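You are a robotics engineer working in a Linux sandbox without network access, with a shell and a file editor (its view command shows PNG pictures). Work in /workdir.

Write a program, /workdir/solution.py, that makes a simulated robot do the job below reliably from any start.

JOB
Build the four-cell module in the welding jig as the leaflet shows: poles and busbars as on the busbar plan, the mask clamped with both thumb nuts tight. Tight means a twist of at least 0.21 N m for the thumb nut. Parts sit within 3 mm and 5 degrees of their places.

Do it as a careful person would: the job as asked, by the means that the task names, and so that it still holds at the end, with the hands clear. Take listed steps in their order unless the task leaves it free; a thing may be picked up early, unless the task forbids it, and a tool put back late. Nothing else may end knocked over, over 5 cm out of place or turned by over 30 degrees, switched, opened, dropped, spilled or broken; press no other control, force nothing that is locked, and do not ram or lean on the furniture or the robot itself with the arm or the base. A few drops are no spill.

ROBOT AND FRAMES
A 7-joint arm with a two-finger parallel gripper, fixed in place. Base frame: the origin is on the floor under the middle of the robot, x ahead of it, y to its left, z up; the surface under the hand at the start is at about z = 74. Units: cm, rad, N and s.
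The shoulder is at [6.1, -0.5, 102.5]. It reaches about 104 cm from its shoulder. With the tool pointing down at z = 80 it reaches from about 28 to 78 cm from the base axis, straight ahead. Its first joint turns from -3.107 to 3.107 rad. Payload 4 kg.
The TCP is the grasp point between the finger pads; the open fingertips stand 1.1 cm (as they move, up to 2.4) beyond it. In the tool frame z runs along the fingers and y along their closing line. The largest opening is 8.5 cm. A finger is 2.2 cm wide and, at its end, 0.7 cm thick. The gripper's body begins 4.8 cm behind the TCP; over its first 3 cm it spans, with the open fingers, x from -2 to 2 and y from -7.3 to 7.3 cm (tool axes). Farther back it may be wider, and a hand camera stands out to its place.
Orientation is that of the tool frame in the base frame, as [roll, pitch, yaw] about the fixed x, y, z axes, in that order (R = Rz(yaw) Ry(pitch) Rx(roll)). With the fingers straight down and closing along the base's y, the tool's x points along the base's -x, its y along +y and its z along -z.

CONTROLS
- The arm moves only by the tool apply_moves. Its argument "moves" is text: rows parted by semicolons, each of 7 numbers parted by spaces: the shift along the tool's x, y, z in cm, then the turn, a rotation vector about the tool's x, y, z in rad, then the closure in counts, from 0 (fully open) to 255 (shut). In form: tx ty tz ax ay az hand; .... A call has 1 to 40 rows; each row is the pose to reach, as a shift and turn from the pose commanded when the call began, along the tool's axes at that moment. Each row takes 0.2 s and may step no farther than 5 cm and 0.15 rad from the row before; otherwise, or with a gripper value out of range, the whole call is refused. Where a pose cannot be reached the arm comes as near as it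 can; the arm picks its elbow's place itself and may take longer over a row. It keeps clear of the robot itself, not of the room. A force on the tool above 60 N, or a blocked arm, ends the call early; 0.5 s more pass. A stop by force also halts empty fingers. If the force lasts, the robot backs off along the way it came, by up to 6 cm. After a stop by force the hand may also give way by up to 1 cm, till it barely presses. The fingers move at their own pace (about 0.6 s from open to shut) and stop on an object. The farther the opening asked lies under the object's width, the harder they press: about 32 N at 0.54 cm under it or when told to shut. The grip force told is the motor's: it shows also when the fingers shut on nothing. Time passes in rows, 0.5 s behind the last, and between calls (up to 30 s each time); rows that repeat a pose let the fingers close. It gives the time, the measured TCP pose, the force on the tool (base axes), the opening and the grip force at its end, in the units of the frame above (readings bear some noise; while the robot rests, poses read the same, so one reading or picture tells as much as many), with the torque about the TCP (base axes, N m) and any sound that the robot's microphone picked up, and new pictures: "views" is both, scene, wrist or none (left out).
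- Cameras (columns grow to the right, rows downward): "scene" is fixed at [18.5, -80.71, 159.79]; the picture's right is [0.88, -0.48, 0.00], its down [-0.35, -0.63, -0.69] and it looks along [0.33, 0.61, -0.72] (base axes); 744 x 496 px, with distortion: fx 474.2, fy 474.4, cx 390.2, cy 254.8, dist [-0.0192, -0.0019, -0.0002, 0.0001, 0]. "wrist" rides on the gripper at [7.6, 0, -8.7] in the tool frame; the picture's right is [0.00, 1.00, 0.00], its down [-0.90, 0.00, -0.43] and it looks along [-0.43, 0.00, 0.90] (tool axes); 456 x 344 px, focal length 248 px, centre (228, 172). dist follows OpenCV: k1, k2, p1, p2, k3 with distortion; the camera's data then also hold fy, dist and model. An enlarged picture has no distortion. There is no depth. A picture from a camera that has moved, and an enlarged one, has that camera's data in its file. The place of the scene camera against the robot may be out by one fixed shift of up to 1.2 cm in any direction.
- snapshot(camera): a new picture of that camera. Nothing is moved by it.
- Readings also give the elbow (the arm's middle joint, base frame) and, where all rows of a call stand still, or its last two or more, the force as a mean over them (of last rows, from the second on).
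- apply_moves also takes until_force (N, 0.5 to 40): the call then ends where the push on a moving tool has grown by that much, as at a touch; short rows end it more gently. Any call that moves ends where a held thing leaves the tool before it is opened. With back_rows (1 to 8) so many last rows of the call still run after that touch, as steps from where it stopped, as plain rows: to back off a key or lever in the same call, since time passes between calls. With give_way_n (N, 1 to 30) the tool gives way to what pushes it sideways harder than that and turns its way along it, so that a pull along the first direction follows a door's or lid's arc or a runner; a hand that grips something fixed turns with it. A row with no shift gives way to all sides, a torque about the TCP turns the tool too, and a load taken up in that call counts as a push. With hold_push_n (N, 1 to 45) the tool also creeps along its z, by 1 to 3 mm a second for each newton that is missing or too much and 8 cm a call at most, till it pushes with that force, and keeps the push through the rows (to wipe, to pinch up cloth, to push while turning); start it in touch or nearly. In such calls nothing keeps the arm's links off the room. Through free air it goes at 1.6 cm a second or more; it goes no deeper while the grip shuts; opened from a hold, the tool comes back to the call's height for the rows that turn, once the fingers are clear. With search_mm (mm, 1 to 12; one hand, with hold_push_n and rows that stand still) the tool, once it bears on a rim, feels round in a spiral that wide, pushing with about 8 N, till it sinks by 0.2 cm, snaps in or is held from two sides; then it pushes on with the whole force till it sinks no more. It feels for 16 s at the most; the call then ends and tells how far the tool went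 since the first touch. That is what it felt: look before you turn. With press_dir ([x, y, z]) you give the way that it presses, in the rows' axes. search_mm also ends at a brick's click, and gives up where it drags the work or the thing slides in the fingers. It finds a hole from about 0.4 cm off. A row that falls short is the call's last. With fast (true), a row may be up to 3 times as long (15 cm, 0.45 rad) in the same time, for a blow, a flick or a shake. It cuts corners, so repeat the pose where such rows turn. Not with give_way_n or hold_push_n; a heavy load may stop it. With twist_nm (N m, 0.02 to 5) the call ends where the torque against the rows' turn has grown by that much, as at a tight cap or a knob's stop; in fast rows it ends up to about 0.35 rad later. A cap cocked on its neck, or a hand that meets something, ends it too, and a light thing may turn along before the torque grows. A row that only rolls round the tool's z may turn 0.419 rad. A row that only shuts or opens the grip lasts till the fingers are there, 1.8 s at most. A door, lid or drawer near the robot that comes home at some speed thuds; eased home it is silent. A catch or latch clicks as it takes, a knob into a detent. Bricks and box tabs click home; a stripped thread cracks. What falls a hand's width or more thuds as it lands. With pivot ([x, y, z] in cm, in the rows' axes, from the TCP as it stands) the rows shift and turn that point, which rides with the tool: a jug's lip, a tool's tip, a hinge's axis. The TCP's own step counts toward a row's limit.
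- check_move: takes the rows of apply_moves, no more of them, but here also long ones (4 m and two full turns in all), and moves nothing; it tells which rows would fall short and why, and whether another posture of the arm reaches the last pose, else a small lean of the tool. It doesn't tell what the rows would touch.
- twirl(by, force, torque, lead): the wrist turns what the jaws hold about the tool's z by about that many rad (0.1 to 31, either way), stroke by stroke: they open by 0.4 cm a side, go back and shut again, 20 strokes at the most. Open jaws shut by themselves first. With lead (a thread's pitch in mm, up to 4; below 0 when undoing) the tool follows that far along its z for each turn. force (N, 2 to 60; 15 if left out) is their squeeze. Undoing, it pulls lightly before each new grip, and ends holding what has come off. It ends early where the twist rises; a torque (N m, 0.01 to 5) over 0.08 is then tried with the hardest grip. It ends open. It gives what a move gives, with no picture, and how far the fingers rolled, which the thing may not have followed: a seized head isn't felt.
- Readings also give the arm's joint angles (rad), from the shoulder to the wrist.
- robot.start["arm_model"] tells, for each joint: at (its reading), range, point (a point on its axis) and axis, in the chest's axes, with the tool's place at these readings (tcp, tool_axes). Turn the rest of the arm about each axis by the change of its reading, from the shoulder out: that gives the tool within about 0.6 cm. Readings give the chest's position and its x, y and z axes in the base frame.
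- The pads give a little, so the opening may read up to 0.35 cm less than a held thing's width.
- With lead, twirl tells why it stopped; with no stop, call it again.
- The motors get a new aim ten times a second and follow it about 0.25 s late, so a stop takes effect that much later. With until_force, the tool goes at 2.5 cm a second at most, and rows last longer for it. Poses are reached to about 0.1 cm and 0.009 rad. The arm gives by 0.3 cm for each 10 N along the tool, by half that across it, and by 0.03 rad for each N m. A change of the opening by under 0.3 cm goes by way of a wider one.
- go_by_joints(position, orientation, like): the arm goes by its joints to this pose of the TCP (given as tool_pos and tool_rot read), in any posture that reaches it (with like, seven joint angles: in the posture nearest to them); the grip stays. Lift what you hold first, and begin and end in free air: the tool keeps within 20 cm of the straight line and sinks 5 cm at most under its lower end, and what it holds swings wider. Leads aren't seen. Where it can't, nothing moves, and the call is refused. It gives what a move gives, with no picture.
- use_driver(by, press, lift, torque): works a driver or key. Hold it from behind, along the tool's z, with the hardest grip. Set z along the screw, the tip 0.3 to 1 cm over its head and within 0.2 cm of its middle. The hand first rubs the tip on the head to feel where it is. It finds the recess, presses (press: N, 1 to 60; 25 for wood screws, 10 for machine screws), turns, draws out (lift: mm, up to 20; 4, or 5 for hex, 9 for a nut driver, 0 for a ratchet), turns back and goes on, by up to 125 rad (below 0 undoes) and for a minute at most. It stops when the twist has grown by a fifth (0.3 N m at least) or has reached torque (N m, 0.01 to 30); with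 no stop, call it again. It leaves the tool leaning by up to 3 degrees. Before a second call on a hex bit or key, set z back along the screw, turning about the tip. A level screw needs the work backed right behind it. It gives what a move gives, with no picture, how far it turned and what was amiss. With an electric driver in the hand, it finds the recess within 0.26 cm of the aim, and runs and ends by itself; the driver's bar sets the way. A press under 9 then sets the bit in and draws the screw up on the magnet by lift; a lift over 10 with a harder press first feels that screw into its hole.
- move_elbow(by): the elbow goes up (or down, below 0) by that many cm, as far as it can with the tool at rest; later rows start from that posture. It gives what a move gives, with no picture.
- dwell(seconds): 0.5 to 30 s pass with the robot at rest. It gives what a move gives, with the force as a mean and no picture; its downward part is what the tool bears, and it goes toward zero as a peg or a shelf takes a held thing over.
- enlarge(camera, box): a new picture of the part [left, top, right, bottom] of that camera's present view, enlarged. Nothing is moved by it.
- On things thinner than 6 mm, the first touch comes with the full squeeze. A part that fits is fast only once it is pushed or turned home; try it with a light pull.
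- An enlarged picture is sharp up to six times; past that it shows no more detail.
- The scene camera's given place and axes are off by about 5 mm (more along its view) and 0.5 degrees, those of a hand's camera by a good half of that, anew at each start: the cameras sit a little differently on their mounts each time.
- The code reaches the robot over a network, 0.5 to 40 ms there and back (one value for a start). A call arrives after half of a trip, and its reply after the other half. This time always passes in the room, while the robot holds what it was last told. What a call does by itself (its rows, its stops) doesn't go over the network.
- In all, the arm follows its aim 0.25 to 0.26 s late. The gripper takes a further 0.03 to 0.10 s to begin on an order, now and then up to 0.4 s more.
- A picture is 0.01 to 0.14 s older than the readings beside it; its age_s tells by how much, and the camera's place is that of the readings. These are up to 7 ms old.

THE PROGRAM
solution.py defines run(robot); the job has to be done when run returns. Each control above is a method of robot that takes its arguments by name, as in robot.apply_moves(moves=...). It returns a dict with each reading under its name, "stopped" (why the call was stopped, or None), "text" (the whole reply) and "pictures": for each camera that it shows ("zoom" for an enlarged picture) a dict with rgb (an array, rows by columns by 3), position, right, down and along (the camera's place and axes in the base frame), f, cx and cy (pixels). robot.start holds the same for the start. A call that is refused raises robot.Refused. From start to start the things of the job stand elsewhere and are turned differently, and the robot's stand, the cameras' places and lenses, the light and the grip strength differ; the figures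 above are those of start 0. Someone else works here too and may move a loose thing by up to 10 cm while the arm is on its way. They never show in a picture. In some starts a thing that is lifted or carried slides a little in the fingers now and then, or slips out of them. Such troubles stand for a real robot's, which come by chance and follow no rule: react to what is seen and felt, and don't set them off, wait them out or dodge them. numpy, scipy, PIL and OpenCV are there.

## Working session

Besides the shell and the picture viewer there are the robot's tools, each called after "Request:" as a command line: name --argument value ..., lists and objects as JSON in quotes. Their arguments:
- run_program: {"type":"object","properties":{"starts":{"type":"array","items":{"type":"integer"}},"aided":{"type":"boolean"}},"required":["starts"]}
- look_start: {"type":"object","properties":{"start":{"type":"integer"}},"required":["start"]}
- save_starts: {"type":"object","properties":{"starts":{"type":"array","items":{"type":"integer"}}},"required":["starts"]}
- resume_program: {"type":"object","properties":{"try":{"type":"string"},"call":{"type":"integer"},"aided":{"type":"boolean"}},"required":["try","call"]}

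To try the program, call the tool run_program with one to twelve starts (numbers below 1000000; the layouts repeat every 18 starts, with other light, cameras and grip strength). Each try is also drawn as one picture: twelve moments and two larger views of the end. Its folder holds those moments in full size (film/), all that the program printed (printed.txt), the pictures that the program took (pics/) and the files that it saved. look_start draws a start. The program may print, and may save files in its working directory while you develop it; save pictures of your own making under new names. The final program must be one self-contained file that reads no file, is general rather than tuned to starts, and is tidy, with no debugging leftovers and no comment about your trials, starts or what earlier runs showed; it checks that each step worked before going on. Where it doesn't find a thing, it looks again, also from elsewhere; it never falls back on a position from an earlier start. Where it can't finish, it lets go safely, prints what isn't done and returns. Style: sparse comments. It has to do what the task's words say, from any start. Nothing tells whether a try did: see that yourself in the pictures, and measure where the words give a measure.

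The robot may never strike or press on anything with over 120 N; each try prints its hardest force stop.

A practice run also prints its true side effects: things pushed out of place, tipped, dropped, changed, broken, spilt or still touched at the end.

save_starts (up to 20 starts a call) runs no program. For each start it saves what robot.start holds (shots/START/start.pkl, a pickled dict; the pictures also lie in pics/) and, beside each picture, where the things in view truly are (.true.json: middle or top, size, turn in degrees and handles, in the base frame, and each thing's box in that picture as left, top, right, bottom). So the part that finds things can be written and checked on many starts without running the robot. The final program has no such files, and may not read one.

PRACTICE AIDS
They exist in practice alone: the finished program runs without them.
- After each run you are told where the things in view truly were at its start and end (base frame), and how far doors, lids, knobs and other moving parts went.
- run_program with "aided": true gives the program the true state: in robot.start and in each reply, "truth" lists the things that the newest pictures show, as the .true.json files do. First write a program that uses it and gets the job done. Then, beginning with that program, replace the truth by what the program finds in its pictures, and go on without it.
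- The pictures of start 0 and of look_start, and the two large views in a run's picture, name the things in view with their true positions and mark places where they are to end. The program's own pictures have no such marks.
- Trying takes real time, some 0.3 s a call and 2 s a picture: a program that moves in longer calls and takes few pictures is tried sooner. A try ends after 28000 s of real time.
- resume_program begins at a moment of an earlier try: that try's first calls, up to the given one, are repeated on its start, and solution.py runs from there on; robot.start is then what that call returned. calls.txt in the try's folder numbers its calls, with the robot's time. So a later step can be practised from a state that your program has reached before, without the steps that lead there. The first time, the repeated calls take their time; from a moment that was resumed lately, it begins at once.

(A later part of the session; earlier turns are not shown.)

```bash
cd /workdir/dev; cat c_vision.py d_shapes.py
```

```text
# ---------------------------------------------------------------- pictures and shapes

class View:
    """One wrist picture. `fix` is the camera's true pose against the one it reports."""

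    fix = np.eye(4)
    gain = np.ones(3)

    def __init__(self, picture, opening):
        self.rgb = picture["rgb"]
        self.f = picture["f"]
        self.centre = np.array([picture["cx"], picture["cy"]]) - 0.5
        self.size = np.array(self.rgb.shape[1::-1])
        self.reported = pose(picture["position"], axes(picture["along"], np.array(picture["down"])))
        self.tool = self.reported @ inv(CAMERA_MOUNT)
        self.opening = opening
        self.cache = {}

    @property
    def pose(self):
        return self.reported @ View.fix

    @property
    def eye(self):
        return self.pose[:3, 3]

    def project(self, points):
        local = apply(inv(self.pose), points)
        depth = np.maximum(local[..., 2], 1e-3)
        return local[..., :2] / depth[..., None] * self.f + self.centre, depth

    def rays(self, pixels):
        flat = (np.asarray(pixels, float) - self.centre) / self.f
        return unit(np.concatenate([flat, np.ones_like(flat[..., :1])], -1)) @ self.pose[:3, :3].T

    def on_level(self, pixels, height):
        rays = self.rays(pixels)
        return self.eye + rays * ((height - self.eye[2]) / np.minimum(rays[..., 2], -1e-3))[..., None]

    def inside(self, pixels, border=2):
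        return np.all((pixels >= border) & (pixels <= self.size - 1 - border), axis=-1)

    def smooth(self):
        if "smooth" not in self.cache:
            self.cache["smooth"] = cv2.GaussianBlur(16 * np.sqrt(self.rgb.astype(np.float32) + 4), (0, 0), 0.7)
        return self.cache["smooth"]


def sample(image, pixels):
    """Bilinear values of an image at an array of pixel positions."""
    flat = pixels.reshape(-1, 2).astype(np.float32)
    padded = np.zeros((-(-max(len(flat), 1) // 256) * 256, 2), np.float32)
    padded[:len(flat)] = flat
    values = cv2.remap(image, padded.reshape(-1, 256, 2), None, cv2.INTER_LINEAR, borderMode=cv2.BORDER_REPLICATE)
    return values.reshape((-1,) + image.shape[2:])[:len(flat)].reshape(pixels.shape[:-1] + image.shape[2:])


class Shape:
    """A thing's edges, its solid blocks and its coloured faces, in its own frame."""

    def __init__(self, name, step=0.4):
        self.name, self.step = name, step
        self.rows, self.blocks, self.spots = [], [], []

    def add(self, points, tangents, a, b, radius, weight, side=0):
        count = len(points)
        columns = [np.broadcast_to(v, (count, 3)) for v in (points, tangents, a, b)]
        self.rows.append(np.hstack(columns + [np.tile([radius, weight, side], (count, 1))]))

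    def spread(self, p, q, margin):
        p, q = np.asarray(p, float), np.asarray(q, float)
        length = np.linalg.norm(q - p)
        count = max(1, int(length / self.step + 0.37))
        marks = margin + (np.arange(count) + 0.5) / count * (length - 2 * margin)
        return p + marks[:, None] * unit(q - p), unit(q - p)

    def line(self, p, q, a, b=None, radius=0.0, weight=1.0):
        """An edge between faces with normals a and b, or a painted line on face a."""
        self.add(*self.spread(p, q, radius), a, a if b is None else b, radius, weight)

    def ring(self, centre, radius, normal=EZ, wall=0, count=12, weight=1.0):
        """A circle on a face: the rim of a boss (wall 1), of a hole (-1) or a painted one."""
        out = np.array([heading(2 * PI * (i + 0.5) / count) for i in range(count)])
        self.add(centre + radius * out, np.cross(EZ, out), normal, wall * out if wall else normal, 0, weight)

    def sides(self, p, q, radius, weight=1.0):
        """The two outlines of a round bar."""
        for side in (1, -1):
            self.add(*self.spread(p, q, 0), EZ, EZ, radius, weight, side)

    def block(self, low, high, round_=False):
        low, high = np.minimum(low, high), np.maximum(low, high)
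        self.blocks.append(np.r_[(low + high) / 2, (high - low) / 2, round_])

    def box(self, low, high, radius=0.0, weight=1.0, bottom=True):
        self.block(low, high)
        corners = np.sort([low, high], axis=0)
        for k, i, j in itertools.product(range(3), (0, 1), (0, 1)):
            m, n = (k + 1) % 3, (k + 2) % 3
            p = corners[0].copy()
            p[m], p[n] = corners[i, m], corners[j, n]
            q = p.copy()
            q[k] = corners[1, k]
            a, b = np.eye(3)[m] * (2 * i - 1), np.eye(3)[n] * (2 * j - 1)
            if bottom or min(a[2], b[2]) > -1:
                self.line(p, q, a, b, radius, weight)

    def rod(self, x, y, low, high, radius, weight=1.0, cap=1.0):
        self.block([x - radius, y - radius, low], [x + radius, y + radius, high], True)
        if weight:
            self.sides([x, y, low], [x, y, high], radius, weight)
        if cap:
            self.ring(np.array([x, y, high]), radius, EZ, 1, weight=cap)

    def paint(self, colour, low, high, normal, step=0.6):
        ranges = [a + (np.arange(n) + 0.5) / n * (b - a)
                  for a, b in zip(low, high) for n in [max(1, round(abs(b - a) / step))]]
        points = np.array(list(itertools.product(*ranges)))
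        self.spots.append(np.hstack([points, np.tile(np.r_[normal, colour], (len(points), 1))]))

    def done(self):
        self.rows = np.vstack(self.rows) if self.rows else np.zeros((0, 15))
        self.spots = np.vstack(self.spots) if self.spots else np.zeros((0, 7))
        self.blocks = np.array(self.blocks)
        self.halves = self.blocks[:, 3:6] * (1 - self.blocks[:, 6:] * [0.18, 0.18, 0])
        self.low = (self.blocks[:, :3] - self.blocks[:, 3:6]).min(0)
        self.high = (self.blocks[:, :3] + self.blocks[:, 3:6]).max(0)
        self.middle = (self.low + self.high) / 2
        self.corners = np.array(list(itertools.product(*zip(self.low, self.high))))
        self.radius = np.linalg.norm(self.high - self.low) / 2
        return self


class Body:
    """A shape at a pose: in the base frame, or in the tool frame while it is held."""

    def __init__(self, shape, T, held=False):
        self.shape, self.T, self.held = shape, T, held
        self.score = 0.0

    def seen_from(self, view):
        return view.tool @ self.T if self.held else self.T

    @property
    def middle(self):
        return apply(self.T, self.shape.middle)


def clearance(shape, poses, bodies, cap=3.0):
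    """For each pose of the shape, its gap to the nearest of the bodies (below zero where they overlap)."""
    poses = np.reshape(poses, (-1, 4, 4))
    result = np.full(len(poses), float(cap))
    halves = shape.halves
    middles = poses[:, :3, :3] @ shape.middle + poses[:, :3, 3]
    for body in bodies:
        spans = np.linalg.norm(middles - body.middle, axis=1)
        near = np.flatnonzero(spans < shape.radius + body.shape.radius + cap)
        if not len(near):
            continue
        local = inv(body.T) @ poses[near]
        centres = shape.blocks[:, :3] @ local[:, :3, :3].transpose(0, 2, 1) + local[:, None, :3, 3]
        extents = halves @ np.abs(local[:, :3, :3]).transpose(0, 2, 1)
        apart = centres[:, :, None] - body.shape.blocks[:, :3]
        gaps = (np.abs(apart) - extents[:, :, None] - body.shape.halves).max(3)
        p, i, k = np.nonzero(gaps < cap)
        R, t, a, b = local[p, :3, :3], apart[p, i, k], body.shape.halves[k], halves[i]
        Q = np.abs(R)
        faces = np.abs(np.einsum("ni,nij->nj", t, R)) - np.einsum("ni,nij->nj", a, Q) - b
        one, two = [1, 2, 0], [2, 0, 1]
        edges = (np.abs(t[:, two, None] * R[:, one] - t[:, one, None] * R[:, two])
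                 - a[:, one, None] * Q[:, two] - a[:, two, None] * Q[:, one]
                 - b[:, None, one] * Q[:, :, two] - b[:, None, two] * Q[:, :, one])
        edges = np.where(Q < 0.999, edges / np.sqrt(np.maximum(1 - Q * Q, 1e-6)), -np.inf)
        np.minimum.at(result, near[p], np.maximum(gaps[p, i, k], np.maximum(faces.max(1), edges.max((1, 2)))))
    return result


def lowest(shape, T):
    return np.min(apply(T, shape.blocks[:, :3])[:, 2] - shape.blocks[:, 3:6] @ np.abs(T[2, :3]))


def blocked(points, eye, shape, T, grow):
    """Which points the shape hides from the eye."""
    back = inv(T)
    start, end = apply(back, points), apply(back, eye)
    hidden = np.zeros(len(points), bool)
    way = end - start
    share = np.clip(np.sum((shape.middle - start) * way, 1) / np.sum(way * way, 1), 0, 1)
    near = np.linalg.norm(start + share[:, None] * way - shape.middle, axis=1) < shape.radius + abs(grow) * 2
    if not near.any():
        return hidden
    way = way[near]
    skip = (0.04 + 2.5 * max(grow, 0)) / np.linalg.norm(way, axis=1)[:, None]
    way = np.where(np.abs(way) < 1e-9, 1e-9, way)[:, None]
    start = start[near, None] - shape.blocks[:, :3]
    half = np.maximum(shape.blocks[:, 3:6] + grow, 1e-3)
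    a, b = (-half - start) / way, (half - start) / way
    enter, leave = np.minimum(a, b).max(2), np.maximum(a, b).min(2)
    rods = shape.blocks[:, 6] > 0
    if rods.any():
        s, w = start[:, rods, :2], way[..., :2]
        ww = np.sum(w * w, 2)
        mid = -np.sum(s * w, 2) / ww
        spare = mid ** 2 - (np.sum(s * s, 2) - half[rods, 0] ** 2) / ww
        chord = np.where(spare > 0, np.sqrt(np.abs(spare)), -1)
        enter[:, rods] = np.maximum(enter[:, rods], mid - chord)
        leave[:, rods] = np.minimum(leave[:, rods], mid + chord)
    hidden[near] = np.any(np.minimum(leave, 1) > np.maximum(enter, skip), axis=1)
    return hidden


def in_sight(points, view, others, own=None):
    """Which points lie in the picture and are hidden neither by the hand nor by the other bodies."""
    pixels, depth = view.project(points)
    clear = view.inside(pixels) & (depth > 2)
    screens = [(hand_shape(view.opening), view.tool, 0.05)]
    screens += [(body.shape, body.seen_from(view), -0.02 if body is own else 0.04) for body in others
                if body.shape not in (TABLE, WALL)]
    for shape, T, grow in screens:
        if clear.any():
            clear[clear] = ~blocked(points[clear], view.eye, shape, T, grow)
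    return clear


def outline(shape, T, eye):
    """The shape's edge points as seen from the eye, in its own frame: points, tangents and weights."""
    rows = shape.rows
    points, tangents, a, b = rows[:, 0:3], rows[:, 3:6], rows[:, 6:9], rows[:, 9:12]
    radius, weight, side = rows[:, 12:13], rows[:, 13], rows[:, 14:15]
    sight = unit(apply(inv(T), eye) - points)
    front_a, front_b = np.sum(a * sight, 1), np.sum(b * sight, 1)
    across = np.cross(tangents, sight)
    slant = np.linalg.norm(across, axis=1)
    across = unit(across)
    painted = np.sum(a * b, 1) > 0.99
    crease = (front_a > 0) & (front_b > 0) & ~painted
    out = np.where(crease[:, None], unit(a + b), across * np.sign(np.sum(across * (a + b), 1))[:, None])
    moved = np.where(side != 0, points + radius * side * across, points + radius * (out - a - b))
    shows = (side[:, 0] != 0) | (np.maximum(front_a, front_b) > 0.15)
    return moved, tangents, weight * shows * (slant > 0.2) * np.where(crease, 0.3, 1.0)


class Edges:
    """The steps in a picture that lie near a body's predicted edges."""

    def __init__(self, body, view, scene, reach):
        self.body, self.view = body, view
        T = body.seen_from(view)
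        points, tangents, weight = outline(body.shape, T, view.eye)
        keep = weight > 0
        keep[keep] = in_sight(apply(T, points[keep]), view, [b for b in scene if b is not body] + [body], body)
        self.index = np.flatnonzero(keep)
        self.points, self.weight = points[keep], weight[keep]
        self.count = len(self.points)
        if not self.count:
            return
        pixels, depth = view.project(apply(T, self.points))
        along = unit(view.project(apply(T, self.points + 0.01 * tangents[keep]))[0] - pixels)
        self.pixels, self.normal, self.scale = pixels, along[:, ::-1] * [1, -1], depth / view.f
        span = int(np.clip(reach / self.scale.min(), 2, 45)) + 2
        offsets = np.arange(-span, span + 1.0)
        grid = pixels[:, None] + offsets[:, None] * self.normal[:, None]
        profile = sum(sample(view.smooth(), grid + s * along[:, None]) for s in (-1.5, 0, 1.5)) / 3
        slope = np.linalg.norm(profile[:, 2:] - profile[:, :-2], axis=2) / 2
        left, mid, right = slope[:, :-2], slope[:, 1:-1], slope[:, 2:]
        place = offsets[2:-2] + 0.5 * (left - right) / np.minimum(left - 2 * mid + right, -1e-6)
        peak = (mid > left) & (mid >= right) & (mid > 2.0) & view.inside(grid[:, 2:-2], 1)
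        peak &= np.abs(place) <= np.maximum(reach / self.scale, 2)[:, None]
        strength = np.where(peak, mid, 0)
        best = np.argsort(-strength, axis=1)[:, :4]
        self.strength, self.place = (np.take_along_axis(v, best, 1) for v in (strength, place))
        self.trust = np.sqrt(self.strength / (self.strength[:, :1] + 1e-6)) * np.minimum(self.strength / 6, 1)

    def misses(self, tolerance):
        """World points, their distances (cm) from the likeliest steps, and how far these count."""
        world = apply(self.body.seen_from(self.view), self.points)
        moved = np.sum((self.view.project(world)[0] - self.pixels) * self.normal, 1)
        miss = (moved[:, None] - self.place) * self.scale[:, None]
        width = np.maximum(tolerance, 0.6 * self.scale)[:, None]
        liking = self.trust / (1 + (miss / width) ** 2)
        pick = np.argmax(liking, 1)[:, None]
        miss, liking = (np.take_along_axis(v, pick, 1)[:, 0] for v in (miss, liking))
        return world, miss, liking

    def pull(self, world):
        """Change of the miss for a shift of each world point."""
        camera = self.view.pose
        local = apply(inv(camera), world)
        tilt = -np.sum(self.normal * local[:, :2], 1) / local[:, 2]
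        return np.column_stack([self.normal, tilt]) @ camera[:3, :3].T


FREE = np.array([2.0, 2.0, 2.0, 0.5, 0.5, 0.5])
LEVEL = np.array([2.0, 2.0, 0.05, 0.001, 0.001, 0.5])
RESTING = np.array([2.0, 2.0, 0.01, 0.001, 0.001, 0.5])
MOUNT = np.array([0.3, 0.3, 0.3, 0.006, 0.006, 0.006])


def offset(T, origin, about):
    return np.r_[apply(T, about) - apply(origin, about), rotvec(T[:3, :3] @ origin[:3, :3].T)]


def fit(bodies, views, scene=(), reaches=(0.5, 0.25, 0.12), slack=FREE, anchors=None, calibrate=False):
    """Moves the bodies (and, to calibrate, the camera) till their edges lie on those in the pictures.

    `slack` is how far each of a pose's six numbers may be expected to lie from the anchor pose.
    Each body's score becomes the share of its edges that were found.
    """
    anchors = anchors or [body.T.copy() for body in bodies]
    size = 6 * len(bodies) + 6
    stiffness = np.r_[np.tile(slack, len(bodies)), MOUNT if calibrate else np.full(6, 1e-7)] ** -2.0
    found = []
    for reach in reaches:
        found = [(i, Edges(body, view, scene, reach)) for i, body in enumerate(bodies) for view in views]
        found = [(i, edges) for i, edges in found if edges.count]
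        for tolerance in reach * np.array([0.7, 0.45, 0.3, 0.25]):
            drift = [offset(body.T, anchor, body.shape.middle) for body, anchor in zip(bodies, anchors)]
            drift.append(offset(View.fix, np.eye(4), np.zeros(3)) * calibrate)
            H, g = np.diag(stiffness), stiffness * np.concatenate(drift)
            for i, edges in found:
                world, miss, liking = edges.misses(tolerance)
                pull, body, view = edges.pull(world), bodies[i], edges.view
                frame = view.tool[:3, :3] if body.held else np.eye(3)
                lever = world - apply(body.seen_from(view), body.shape.middle)
                J = np.zeros((edges.count, size))
                J[:, 6 * i:6 * i + 6] = np.hstack([pull @ frame, np.cross(lever, pull) @ frame])
                frame = view.reported[:3, :3]
                J[:, -6:] = -np.hstack([pull @ frame, np.cross(world - view.eye, pull) @ frame])
                weight = edges.weight * liking ** 2 / (0.06 ** 2 + edges.scale ** 2)
                H += J.T @ (J * weight[:, None])
                g += J.T @ (weight * miss)
            step = -np.linalg.solve(H, g).reshape(-1, 6)
            for body, change in zip(bodies, step):
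                body.T = shifted(turned(body.T, change[3:], body.middle), change[:3])
            if calibrate:
                View.fix = pose(View.fix[:3, 3] + step[-1, :3], rot(step[-1, 3:]) @ View.fix[:3, :3])
    for i, body in enumerate(bodies):
        mine = [edges for j, edges in found if j == i]
        body.evidence = sum(edges.weight.sum() for edges in mine)
        body.score = sum(edges.weight @ edges.misses(0.06)[2] for edges in mine) / (body.evidence + 3)
    return found



# ---------------------------------------------------------------- the things

GREEN, BLUE, RED, BLACK, CREAM, ORANGE, METAL, BRASS, COPPER, WHITE, HOLE, DARK, SHINY, EDGY, OPEN = range(15)
CELL_SEATS = (4.62, 1.54, -1.54, -4.62)
PLATE_SEATS = (7.22, -7.22)
SLOT_SEATS = (3.08, 0.0, -3.08)
POST_SEATS = (10.76, -10.76)
POLE_ROW = 1.6
WALL_TOP, STACK_TOP, BOSS_TOP, PIN_TOP, STUD_TOP = 4.44, 11.0, 11.4, 12.0, 14.95


@functools.cache
def gripper_shape(opening, whole):
    s = Shape("hand")
    tip, y = tip_reach(opening), opening / 2
    for k in (1, -1):
        s.block([-1.1, k * y, tip - 3.8], [1.1, k * (y + 0.7), tip])
        s.block([-0.8, k * y, tip - 3.8], [0.8, k * (y + 1.4), tip - 0.7])
        s.block([-1.6, k * (y + 0.2), tip - 7], [1.6, k * (y + 3.0), tip - 3.8])
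    span = 6.3 + 0.14 * opening
    s.block([-2, -span, -9.6], [2, span, -4.8])
    if whole:
        s.block([-3.8, -4.2, -20], [3.8, 4.2, -7.8])
        s.block([-5.7, -1.6, -12.4], [-3.7, 1.6, -8.5])
        s.block([3.7, -1.5, -13.3], [9.8, 1.5, -8.2])
        s.block([0, -4.6, -17.3], [7.7, 4.6, -13.3])
        s.block([-4.8, -4.8, -36], [4.8, 4.8, -20])
    return s.done()


def hand_shape(opening, whole=False):
    """The fingers and the palm; the whole hand also has the camera and the wrist."""
    return gripper_shape(round(float(opening), 1), whole)


def plain_shape(name, low, high):
    s = Shape(name)
    s.block(low, high)
    return s.done()


def jig_shape():
    s = Shape("jig", 0.5)
    s.box([-6.7, -13.4, -1.2], [5.0, 13.4, 0], 0.05, 0.5, bottom=False)
    s.paint(METAL, [-6, 10, 0], [4.5, 13, 0], EZ, 1.5)
    s.paint(METAL, [-6, -13, 0], [4.5, -10, 0], EZ, 1.5)
    s.paint(METAL, [-1.5, -7, 0], [1.5, 7, 0], EZ, 1.5)
    for x in (-6.34, -4.39):
        s.line([x, -6.16, 0], [x, 6.16, 0], EZ, weight=0.5)
    for y in (-6.16, 6.16):
        s.line([-6.34, y, 0], [-4.39, y, 0], EZ, weight=0.5)
    for k, y in enumerate(CELL_SEATS):
        s.paint(BLACK if k % 2 else RED, [-6.1, y - 1.3, 0], [-4.6, y + 1.3, 0], EZ)
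    for k in (1, -1):
        s.block([k * 3.17, -9.43, 0], [k * 3.97, 9.43, WALL_TOP])
        s.block([-3.17, k * 8.49, 0], [3.17, k * 9.43, WALL_TOP])
        s.paint(CREAM, [k * 3.5, -9, WALL_TOP], [k * 3.5, 9, WALL_TOP], EZ, 1)
        s.paint(CREAM, [-3, k * 8.96, WALL_TOP], [3, k * 8.96, WALL_TOP], EZ, 1)
        s.line([k * 3.97, -9.43, WALL_TOP], [k * 3.97, 9.43, WALL_TOP], EZ, k * EX, 0.1)
        s.line([-3.97, k * 9.43, WALL_TOP], [3.97, k * 9.43, WALL_TOP], EZ, k * EY, 0.1)
        s.line([-3.17, k * 8.49, WALL_TOP], [3.17, k * 8.49, WALL_TOP], EZ, -k * EY, 0.1)
        for m in (1, -1):
            s.line([k * 3.97, m * 9.43, 0], [k * 3.97, m * 9.43, WALL_TOP], k * EX, m * EY, 0.1)
            s.line([k * 3.17, m * 5.95, WALL_TOP], [k * 3.17, m * 8.49, WALL_TOP], EZ, -k * EX, 0.1)
            for near, far in ((0.22, 2.86), (3.3, 5.95)):
                s.block([k * 2.77, m * near, 0], [k * 3.17, m * far, WALL_TOP])
                s.line([k * 2.77, m * near, WALL_TOP], [k * 2.77, m * far, WALL_TOP], EZ, -k * EX, 0.08)
                s.line([k * 2.77, m * near, 0], [k * 2.77, m * near, WALL_TOP], -k * EX, -m * EY, 0.06, 0.5)
                s.line([k * 2.77, m * far, 0], [k * 2.77, m * far, WALL_TOP], -k * EX, m * EY, 0.06, 0.5)
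        s.rod(0, k * POST_SEATS[0], 0, 12.5, 0.88, 0.7)
        s.rod(0, k * POST_SEATS[0], 12.5, STUD_TOP, 0.375)
    return s.done()


def rack_shape():
    s = Shape("rack", 1.0)
    s.box([-10.98, -11.48, -0.8], [10.98, 11.48, 0], 0.15, bottom=False)
    s.paint(METAL, [-10.5, -11, 0], [10.5, 11, 0], EZ, 2.5)
    pockets = [(-6, y, 1.42) for y in (-7.5, -2.5, 2.5, 7.5)] + [(6, y, 1.27) for y in (3.5, 8.5)]
    for x, y, half in pockets + [(6, y, 0.2) for y in (-1.3, -5.1, -8.9)]:
        for k in (1, -1):
            s.box([x - 2.38, y + k * half, 0], [x + 2.38, y + k * (half + 0.5), 2.2], 0.05, 0.2, bottom=False)
    return s.done()


PEDESTALS = ((-4, 7.5), (-4, 0), (-4, -7.5), (-9, 7.5), (-9, 0))


def tray_shape():
    s = Shape("tray", 1.0)
    s.box([-13.48, -12.48, -0.8], [13.48, 12.48, 0], 0.15, bottom=False)
    s.paint(METAL, [-13, -12, 0], [13, 12, 0], EZ, 2.5)
    for x, y in PEDESTALS:
        s.block([x - 0.7, y - 1.8, 0], [x + 0.7, y + 1.8, 1.0])
    return s.done()


def sign_shape(name, width, height):
    """A board that leans back by 30 degrees: x runs up its face from the lower edge, z out of it."""
    s = Shape(name, 1.2)
    y = width / 2
    s.block([0, -y, -8], [height, y, 0])
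    s.line([0, -y, 0], [0, y, 0], EZ, -EX)
    s.paint(WHITE, [0.6, -y, 0], [0.6, y, 0], EZ, 3)
    s.paint(GREEN, [-1.2, -y, 1.2], [-1.2, y, 1.2], EZ, 3)
    for k in (1, -1):
        s.line([0, k * y, 0], [height, k * y, 0], EZ, k * EY)
        s.paint(WHITE, [0, k * (y - 0.6), 0], [height, k * (y - 0.6), 0], EZ, 2)
        s.paint(GREEN, [-1, k * (y + 1.2), 0], [7, k * (y + 1.2), 0], EZ, 0.8)
    return s.done()


def upright_shape(name, thickness, width, height, colour, radius):
    s = Shape(name)
    x, y = thickness / 2, width / 2
    s.box([-x, -y, 0], [x, y, height], radius)
    for k in (1, -1):
        s.paint(colour, [k * x, 0.2 - y, 0.2], [k * x, y - 0.2, height - 0.2], k * EX, 1.8)
        if thickness > 1:
            s.paint(colour, [0.2 - x, k * y, 0.2], [x - 0.2, k * y, 6.6], k * EY, 1.1)
            s.rod(0, k * POLE_ROW, height, BOSS_TOP, 0.54, 0.5, 0.5)
            s.rod(0, k * POLE_ROW, BOSS_TOP, PIN_TOP, 0.25, 0.5, 0)
    return s


def cell_shape():
    s = upright_shape("cell", 2.7, 5.4, STACK_TOP, BLUE, 0.17)
    s.line([-1.23, 0.48, STACK_TOP], [1.23, 0.48, STACK_TOP], EZ)
    s.paint(BLUE, [-1.1, -2.5, 0], [1.1, 2.5, 0], -EZ, 1.3)
    for k in (1, -1):
        s.paint(RED, [k * 0.9, 0.6, STACK_TOP], [k * 0.9, 2.5, STACK_TOP], EZ)
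        s.paint(RED, [k * 0.7, 2.7, 7], [k * 0.7, 2.7, 10.4], EY, 1.1)
    return s.done()


def plate_shape():
    s = upright_shape("end plate", 2.4, 6.2, STACK_TOP, BLACK, 0.12)
    s.paint(BLACK, [-1, -2.9, 0], [1, 2.9, 0], -EZ, 1.3)
    s.paint(BLACK, [-1, -0.8, STACK_TOP], [1, 0.8, STACK_TOP], EZ, 0.9)
    for k, normal in itertools.product((1, -1), (EZ, EX, -EX)):
        s.paint(BRASS, [0, k * POLE_ROW - 0.3, 11.35], [0, k * POLE_ROW + 0.3, 11.35], normal, 0.3)
    return s.done()


def separator_shape():
    s = upright_shape("separator", 0.3, 6.2, 9.8, CREAM, 0.03)
    s.paint(CREAM, [0, -3, 9.8], [0, 3, 9.8], EZ, 1.5)
    for k in (1, -1):
        s.paint(CREAM, [0, k * 3.1, 4.5], [0, k * 3.1, 9.6], k * EY, 1.7)
    return s.done()


def pole_places():
    return [np.array([x, y, 0]) for x in CELL_SEATS + PLATE_SEATS for y in (POLE_ROW, -POLE_ROW)]


def cover_shape():
    s = Shape("cover")
    s.box([-8.4, -2.7, 0], [8.4, 2.7, 0.4], 0.02)
    for z, normal in ((0.4, EZ), (0, -EZ)):
        for place in pole_places():
            s.ring(place + z * EZ, 0.65, normal, -1, 8)
        s.paint(ORANGE, [-8.4, -0.6, z], [8.4, 0.6, z], normal, 0.8)
        for y in (-2.45, 2.45):
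            s.paint(ORANGE, [-8.4, y, z], [8.4, y, z], normal, 1.5)
    return s.done()


def mask_shape():
    s = Shape("mask")
    s.box([-12.2, -2.7, 1.3], [12.2, 2.7, 1.9], 0.02)
    s.block([-7.8, -2.2, 0], [7.8, 2.2, 1.3])
    for place in pole_places():
        s.ring(place + 1.9 * EZ, 0.4, EZ, -1, 8)
        s.paint(HOLE, place + 1.9 * EZ, place + 1.9 * EZ, EZ)
        for radius in (0.4, 0.67):
            s.ring(place, radius, -EZ, 0, 6)
        for rim in (place + 0.54 * heading(k * PI / 2) for k in range(4)):
            s.paint(COPPER, rim, rim, -EZ)
    for k, (z, normal) in itertools.product((1, -1), ((1.9, EZ), (1.3, -EZ))):
        s.ring(np.array([k * POST_SEATS[0], 0, z]), 0.43, normal, -1, 10)
        s.paint(METAL, [0, -0.8, z], [k * 9.6, 0.8, z], normal, 1.6)
        s.paint(METAL, [k * 8.5, -2.7, z], [k * 12.2, 2.7, z], normal, 2.4)
    return s.done()


def busbar_shape(name, length, span, colour, sleeve):
    s = Shape(name, 0.25)
    s.box([-length / 2, -0.9, 0], [length / 2, 0.9, 0.15], 0.02)
    s.block([-0.445, -0.9, 0.15], [0.445, 0.9, 1.1])
    for k in (1, -1):
        for z, normal in ((0.15, EZ), (0, -EZ)):
            s.ring(np.array([k * span, 0, z]), 0.36, normal, -1, 10)
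            for y in (-0.62, 0.62):
                s.paint(colour, [k * 0.6, y, z], [k * length / 2, y, z], normal, 0.5)
        s.line([k * 0.445, -0.9, 1.13], [k * 0.445, 0.9, 1.13], EZ, k * EX, 0.44)
        s.paint(sleeve, [k * 0.445, -0.8, 0.3], [k * 0.445, 0.8, 0.8], k * EX, 0.4)
        arch = [(0.445, 0.15), (0.445, 0.69), (0.36, 0.95), (0.15, 1.11), (-0.15, 1.11), (-0.36, 0.95),
                (-0.445, 0.69), (-0.445, 0.15)]
        for (x0, z0), (x1, z1) in zip(arch, arch[1:]):
            s.line([x0, k * 0.9, z0], [x1, k * 0.9, z1], k * EY, unit([z1 - z0, 0, x0 - x1]), weight=0.7)
            rim = [0.4 * (x0 + x1), k * 0.9, 0.46 * (z0 + z1)]
            s.paint(sleeve, rim, rim, k * EY)
        s.paint(colour, [-length / 2, k * 0.9, 0.075], [length / 2, k * 0.9, 0.075], k * EY, 0.4)
    s.paint(sleeve, [-0.3, -0.8, 1.1], [0.3, 0.8, 1.1], EZ, 0.35)
    return s.done()


def nut_shape():
    """A knurled head on a narrow collar."""
    s = Shape("thumb nut", 0.25)
    s.rod(0, 0, 0.6, 1.68, 1.37, 1, 0)
    s.rod(0, 0, 0, 0.6, 0.89, 1, 0)
    s.ring(1.68 * EZ, 1.29, EZ, 1, 24)
    s.ring(0.6 * EZ, 1.36, -EZ, 1, 24)
    s.ring(0 * EZ, 0.89, -EZ, 1, 18)
    for z, normal in ((1.68, EZ), (0, -EZ)):
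        s.ring(z * EZ, 0.42, normal, -1, 12)
    for out in (heading(k * PI / 4) for k in range(8)):
        for place, normal in ((0.9 * out + 1.68 * EZ, EZ), (0.66 * out, -EZ), (1.37 * out + 1.14 * EZ, out)):
            s.paint(BRASS, place, place, normal)
    return s.done()


TABLE, DOT = plain_shape("table", [-100, -120, -20], [100, 120, 0]), plain_shape("dot", [-0.01] * 3, [0.01] * 3)
WALL, PADS = plain_shape("wall", [-150, 0, -80], [150, 20, 150]), plain_shape("pads", [-1.1, -5, -3.8], [1.1, 5, 0])
JIG, RACK, TRAY = jig_shape(), rack_shape(), tray_shape()
LEAFLET, PLAN = sign_shape("leaflet", 42, 30), sign_shape("plan", 30, 21.2)
CELL, PLATE, SEPARATOR = cell_shape(), plate_shape(), separator_shape()
COVER, MASK, NUT = cover_shape(), mask_shape(), nut_shape()
LINK = busbar_shape("link busbar", 4.68, 1.54, SHINY, SHINY)
RED_BAR = busbar_shape("red end busbar", 4.15, 1.3, COPPER, RED)
BLACK_BAR = busbar_shape("black end busbar", 4.15, 1.3, COPPER, DARK)
BUSBARS = (RED_BAR, BLACK_BAR, LINK)
SMALL = BUSBARS + (NUT,)
STOCK = {CELL: 4, PLATE: 2, COVER: 1, SEPARATOR: 3, MASK: 1, NUT: 2, RED_BAR: 1, BLACK_BAR: 1, LINK: 3}
```

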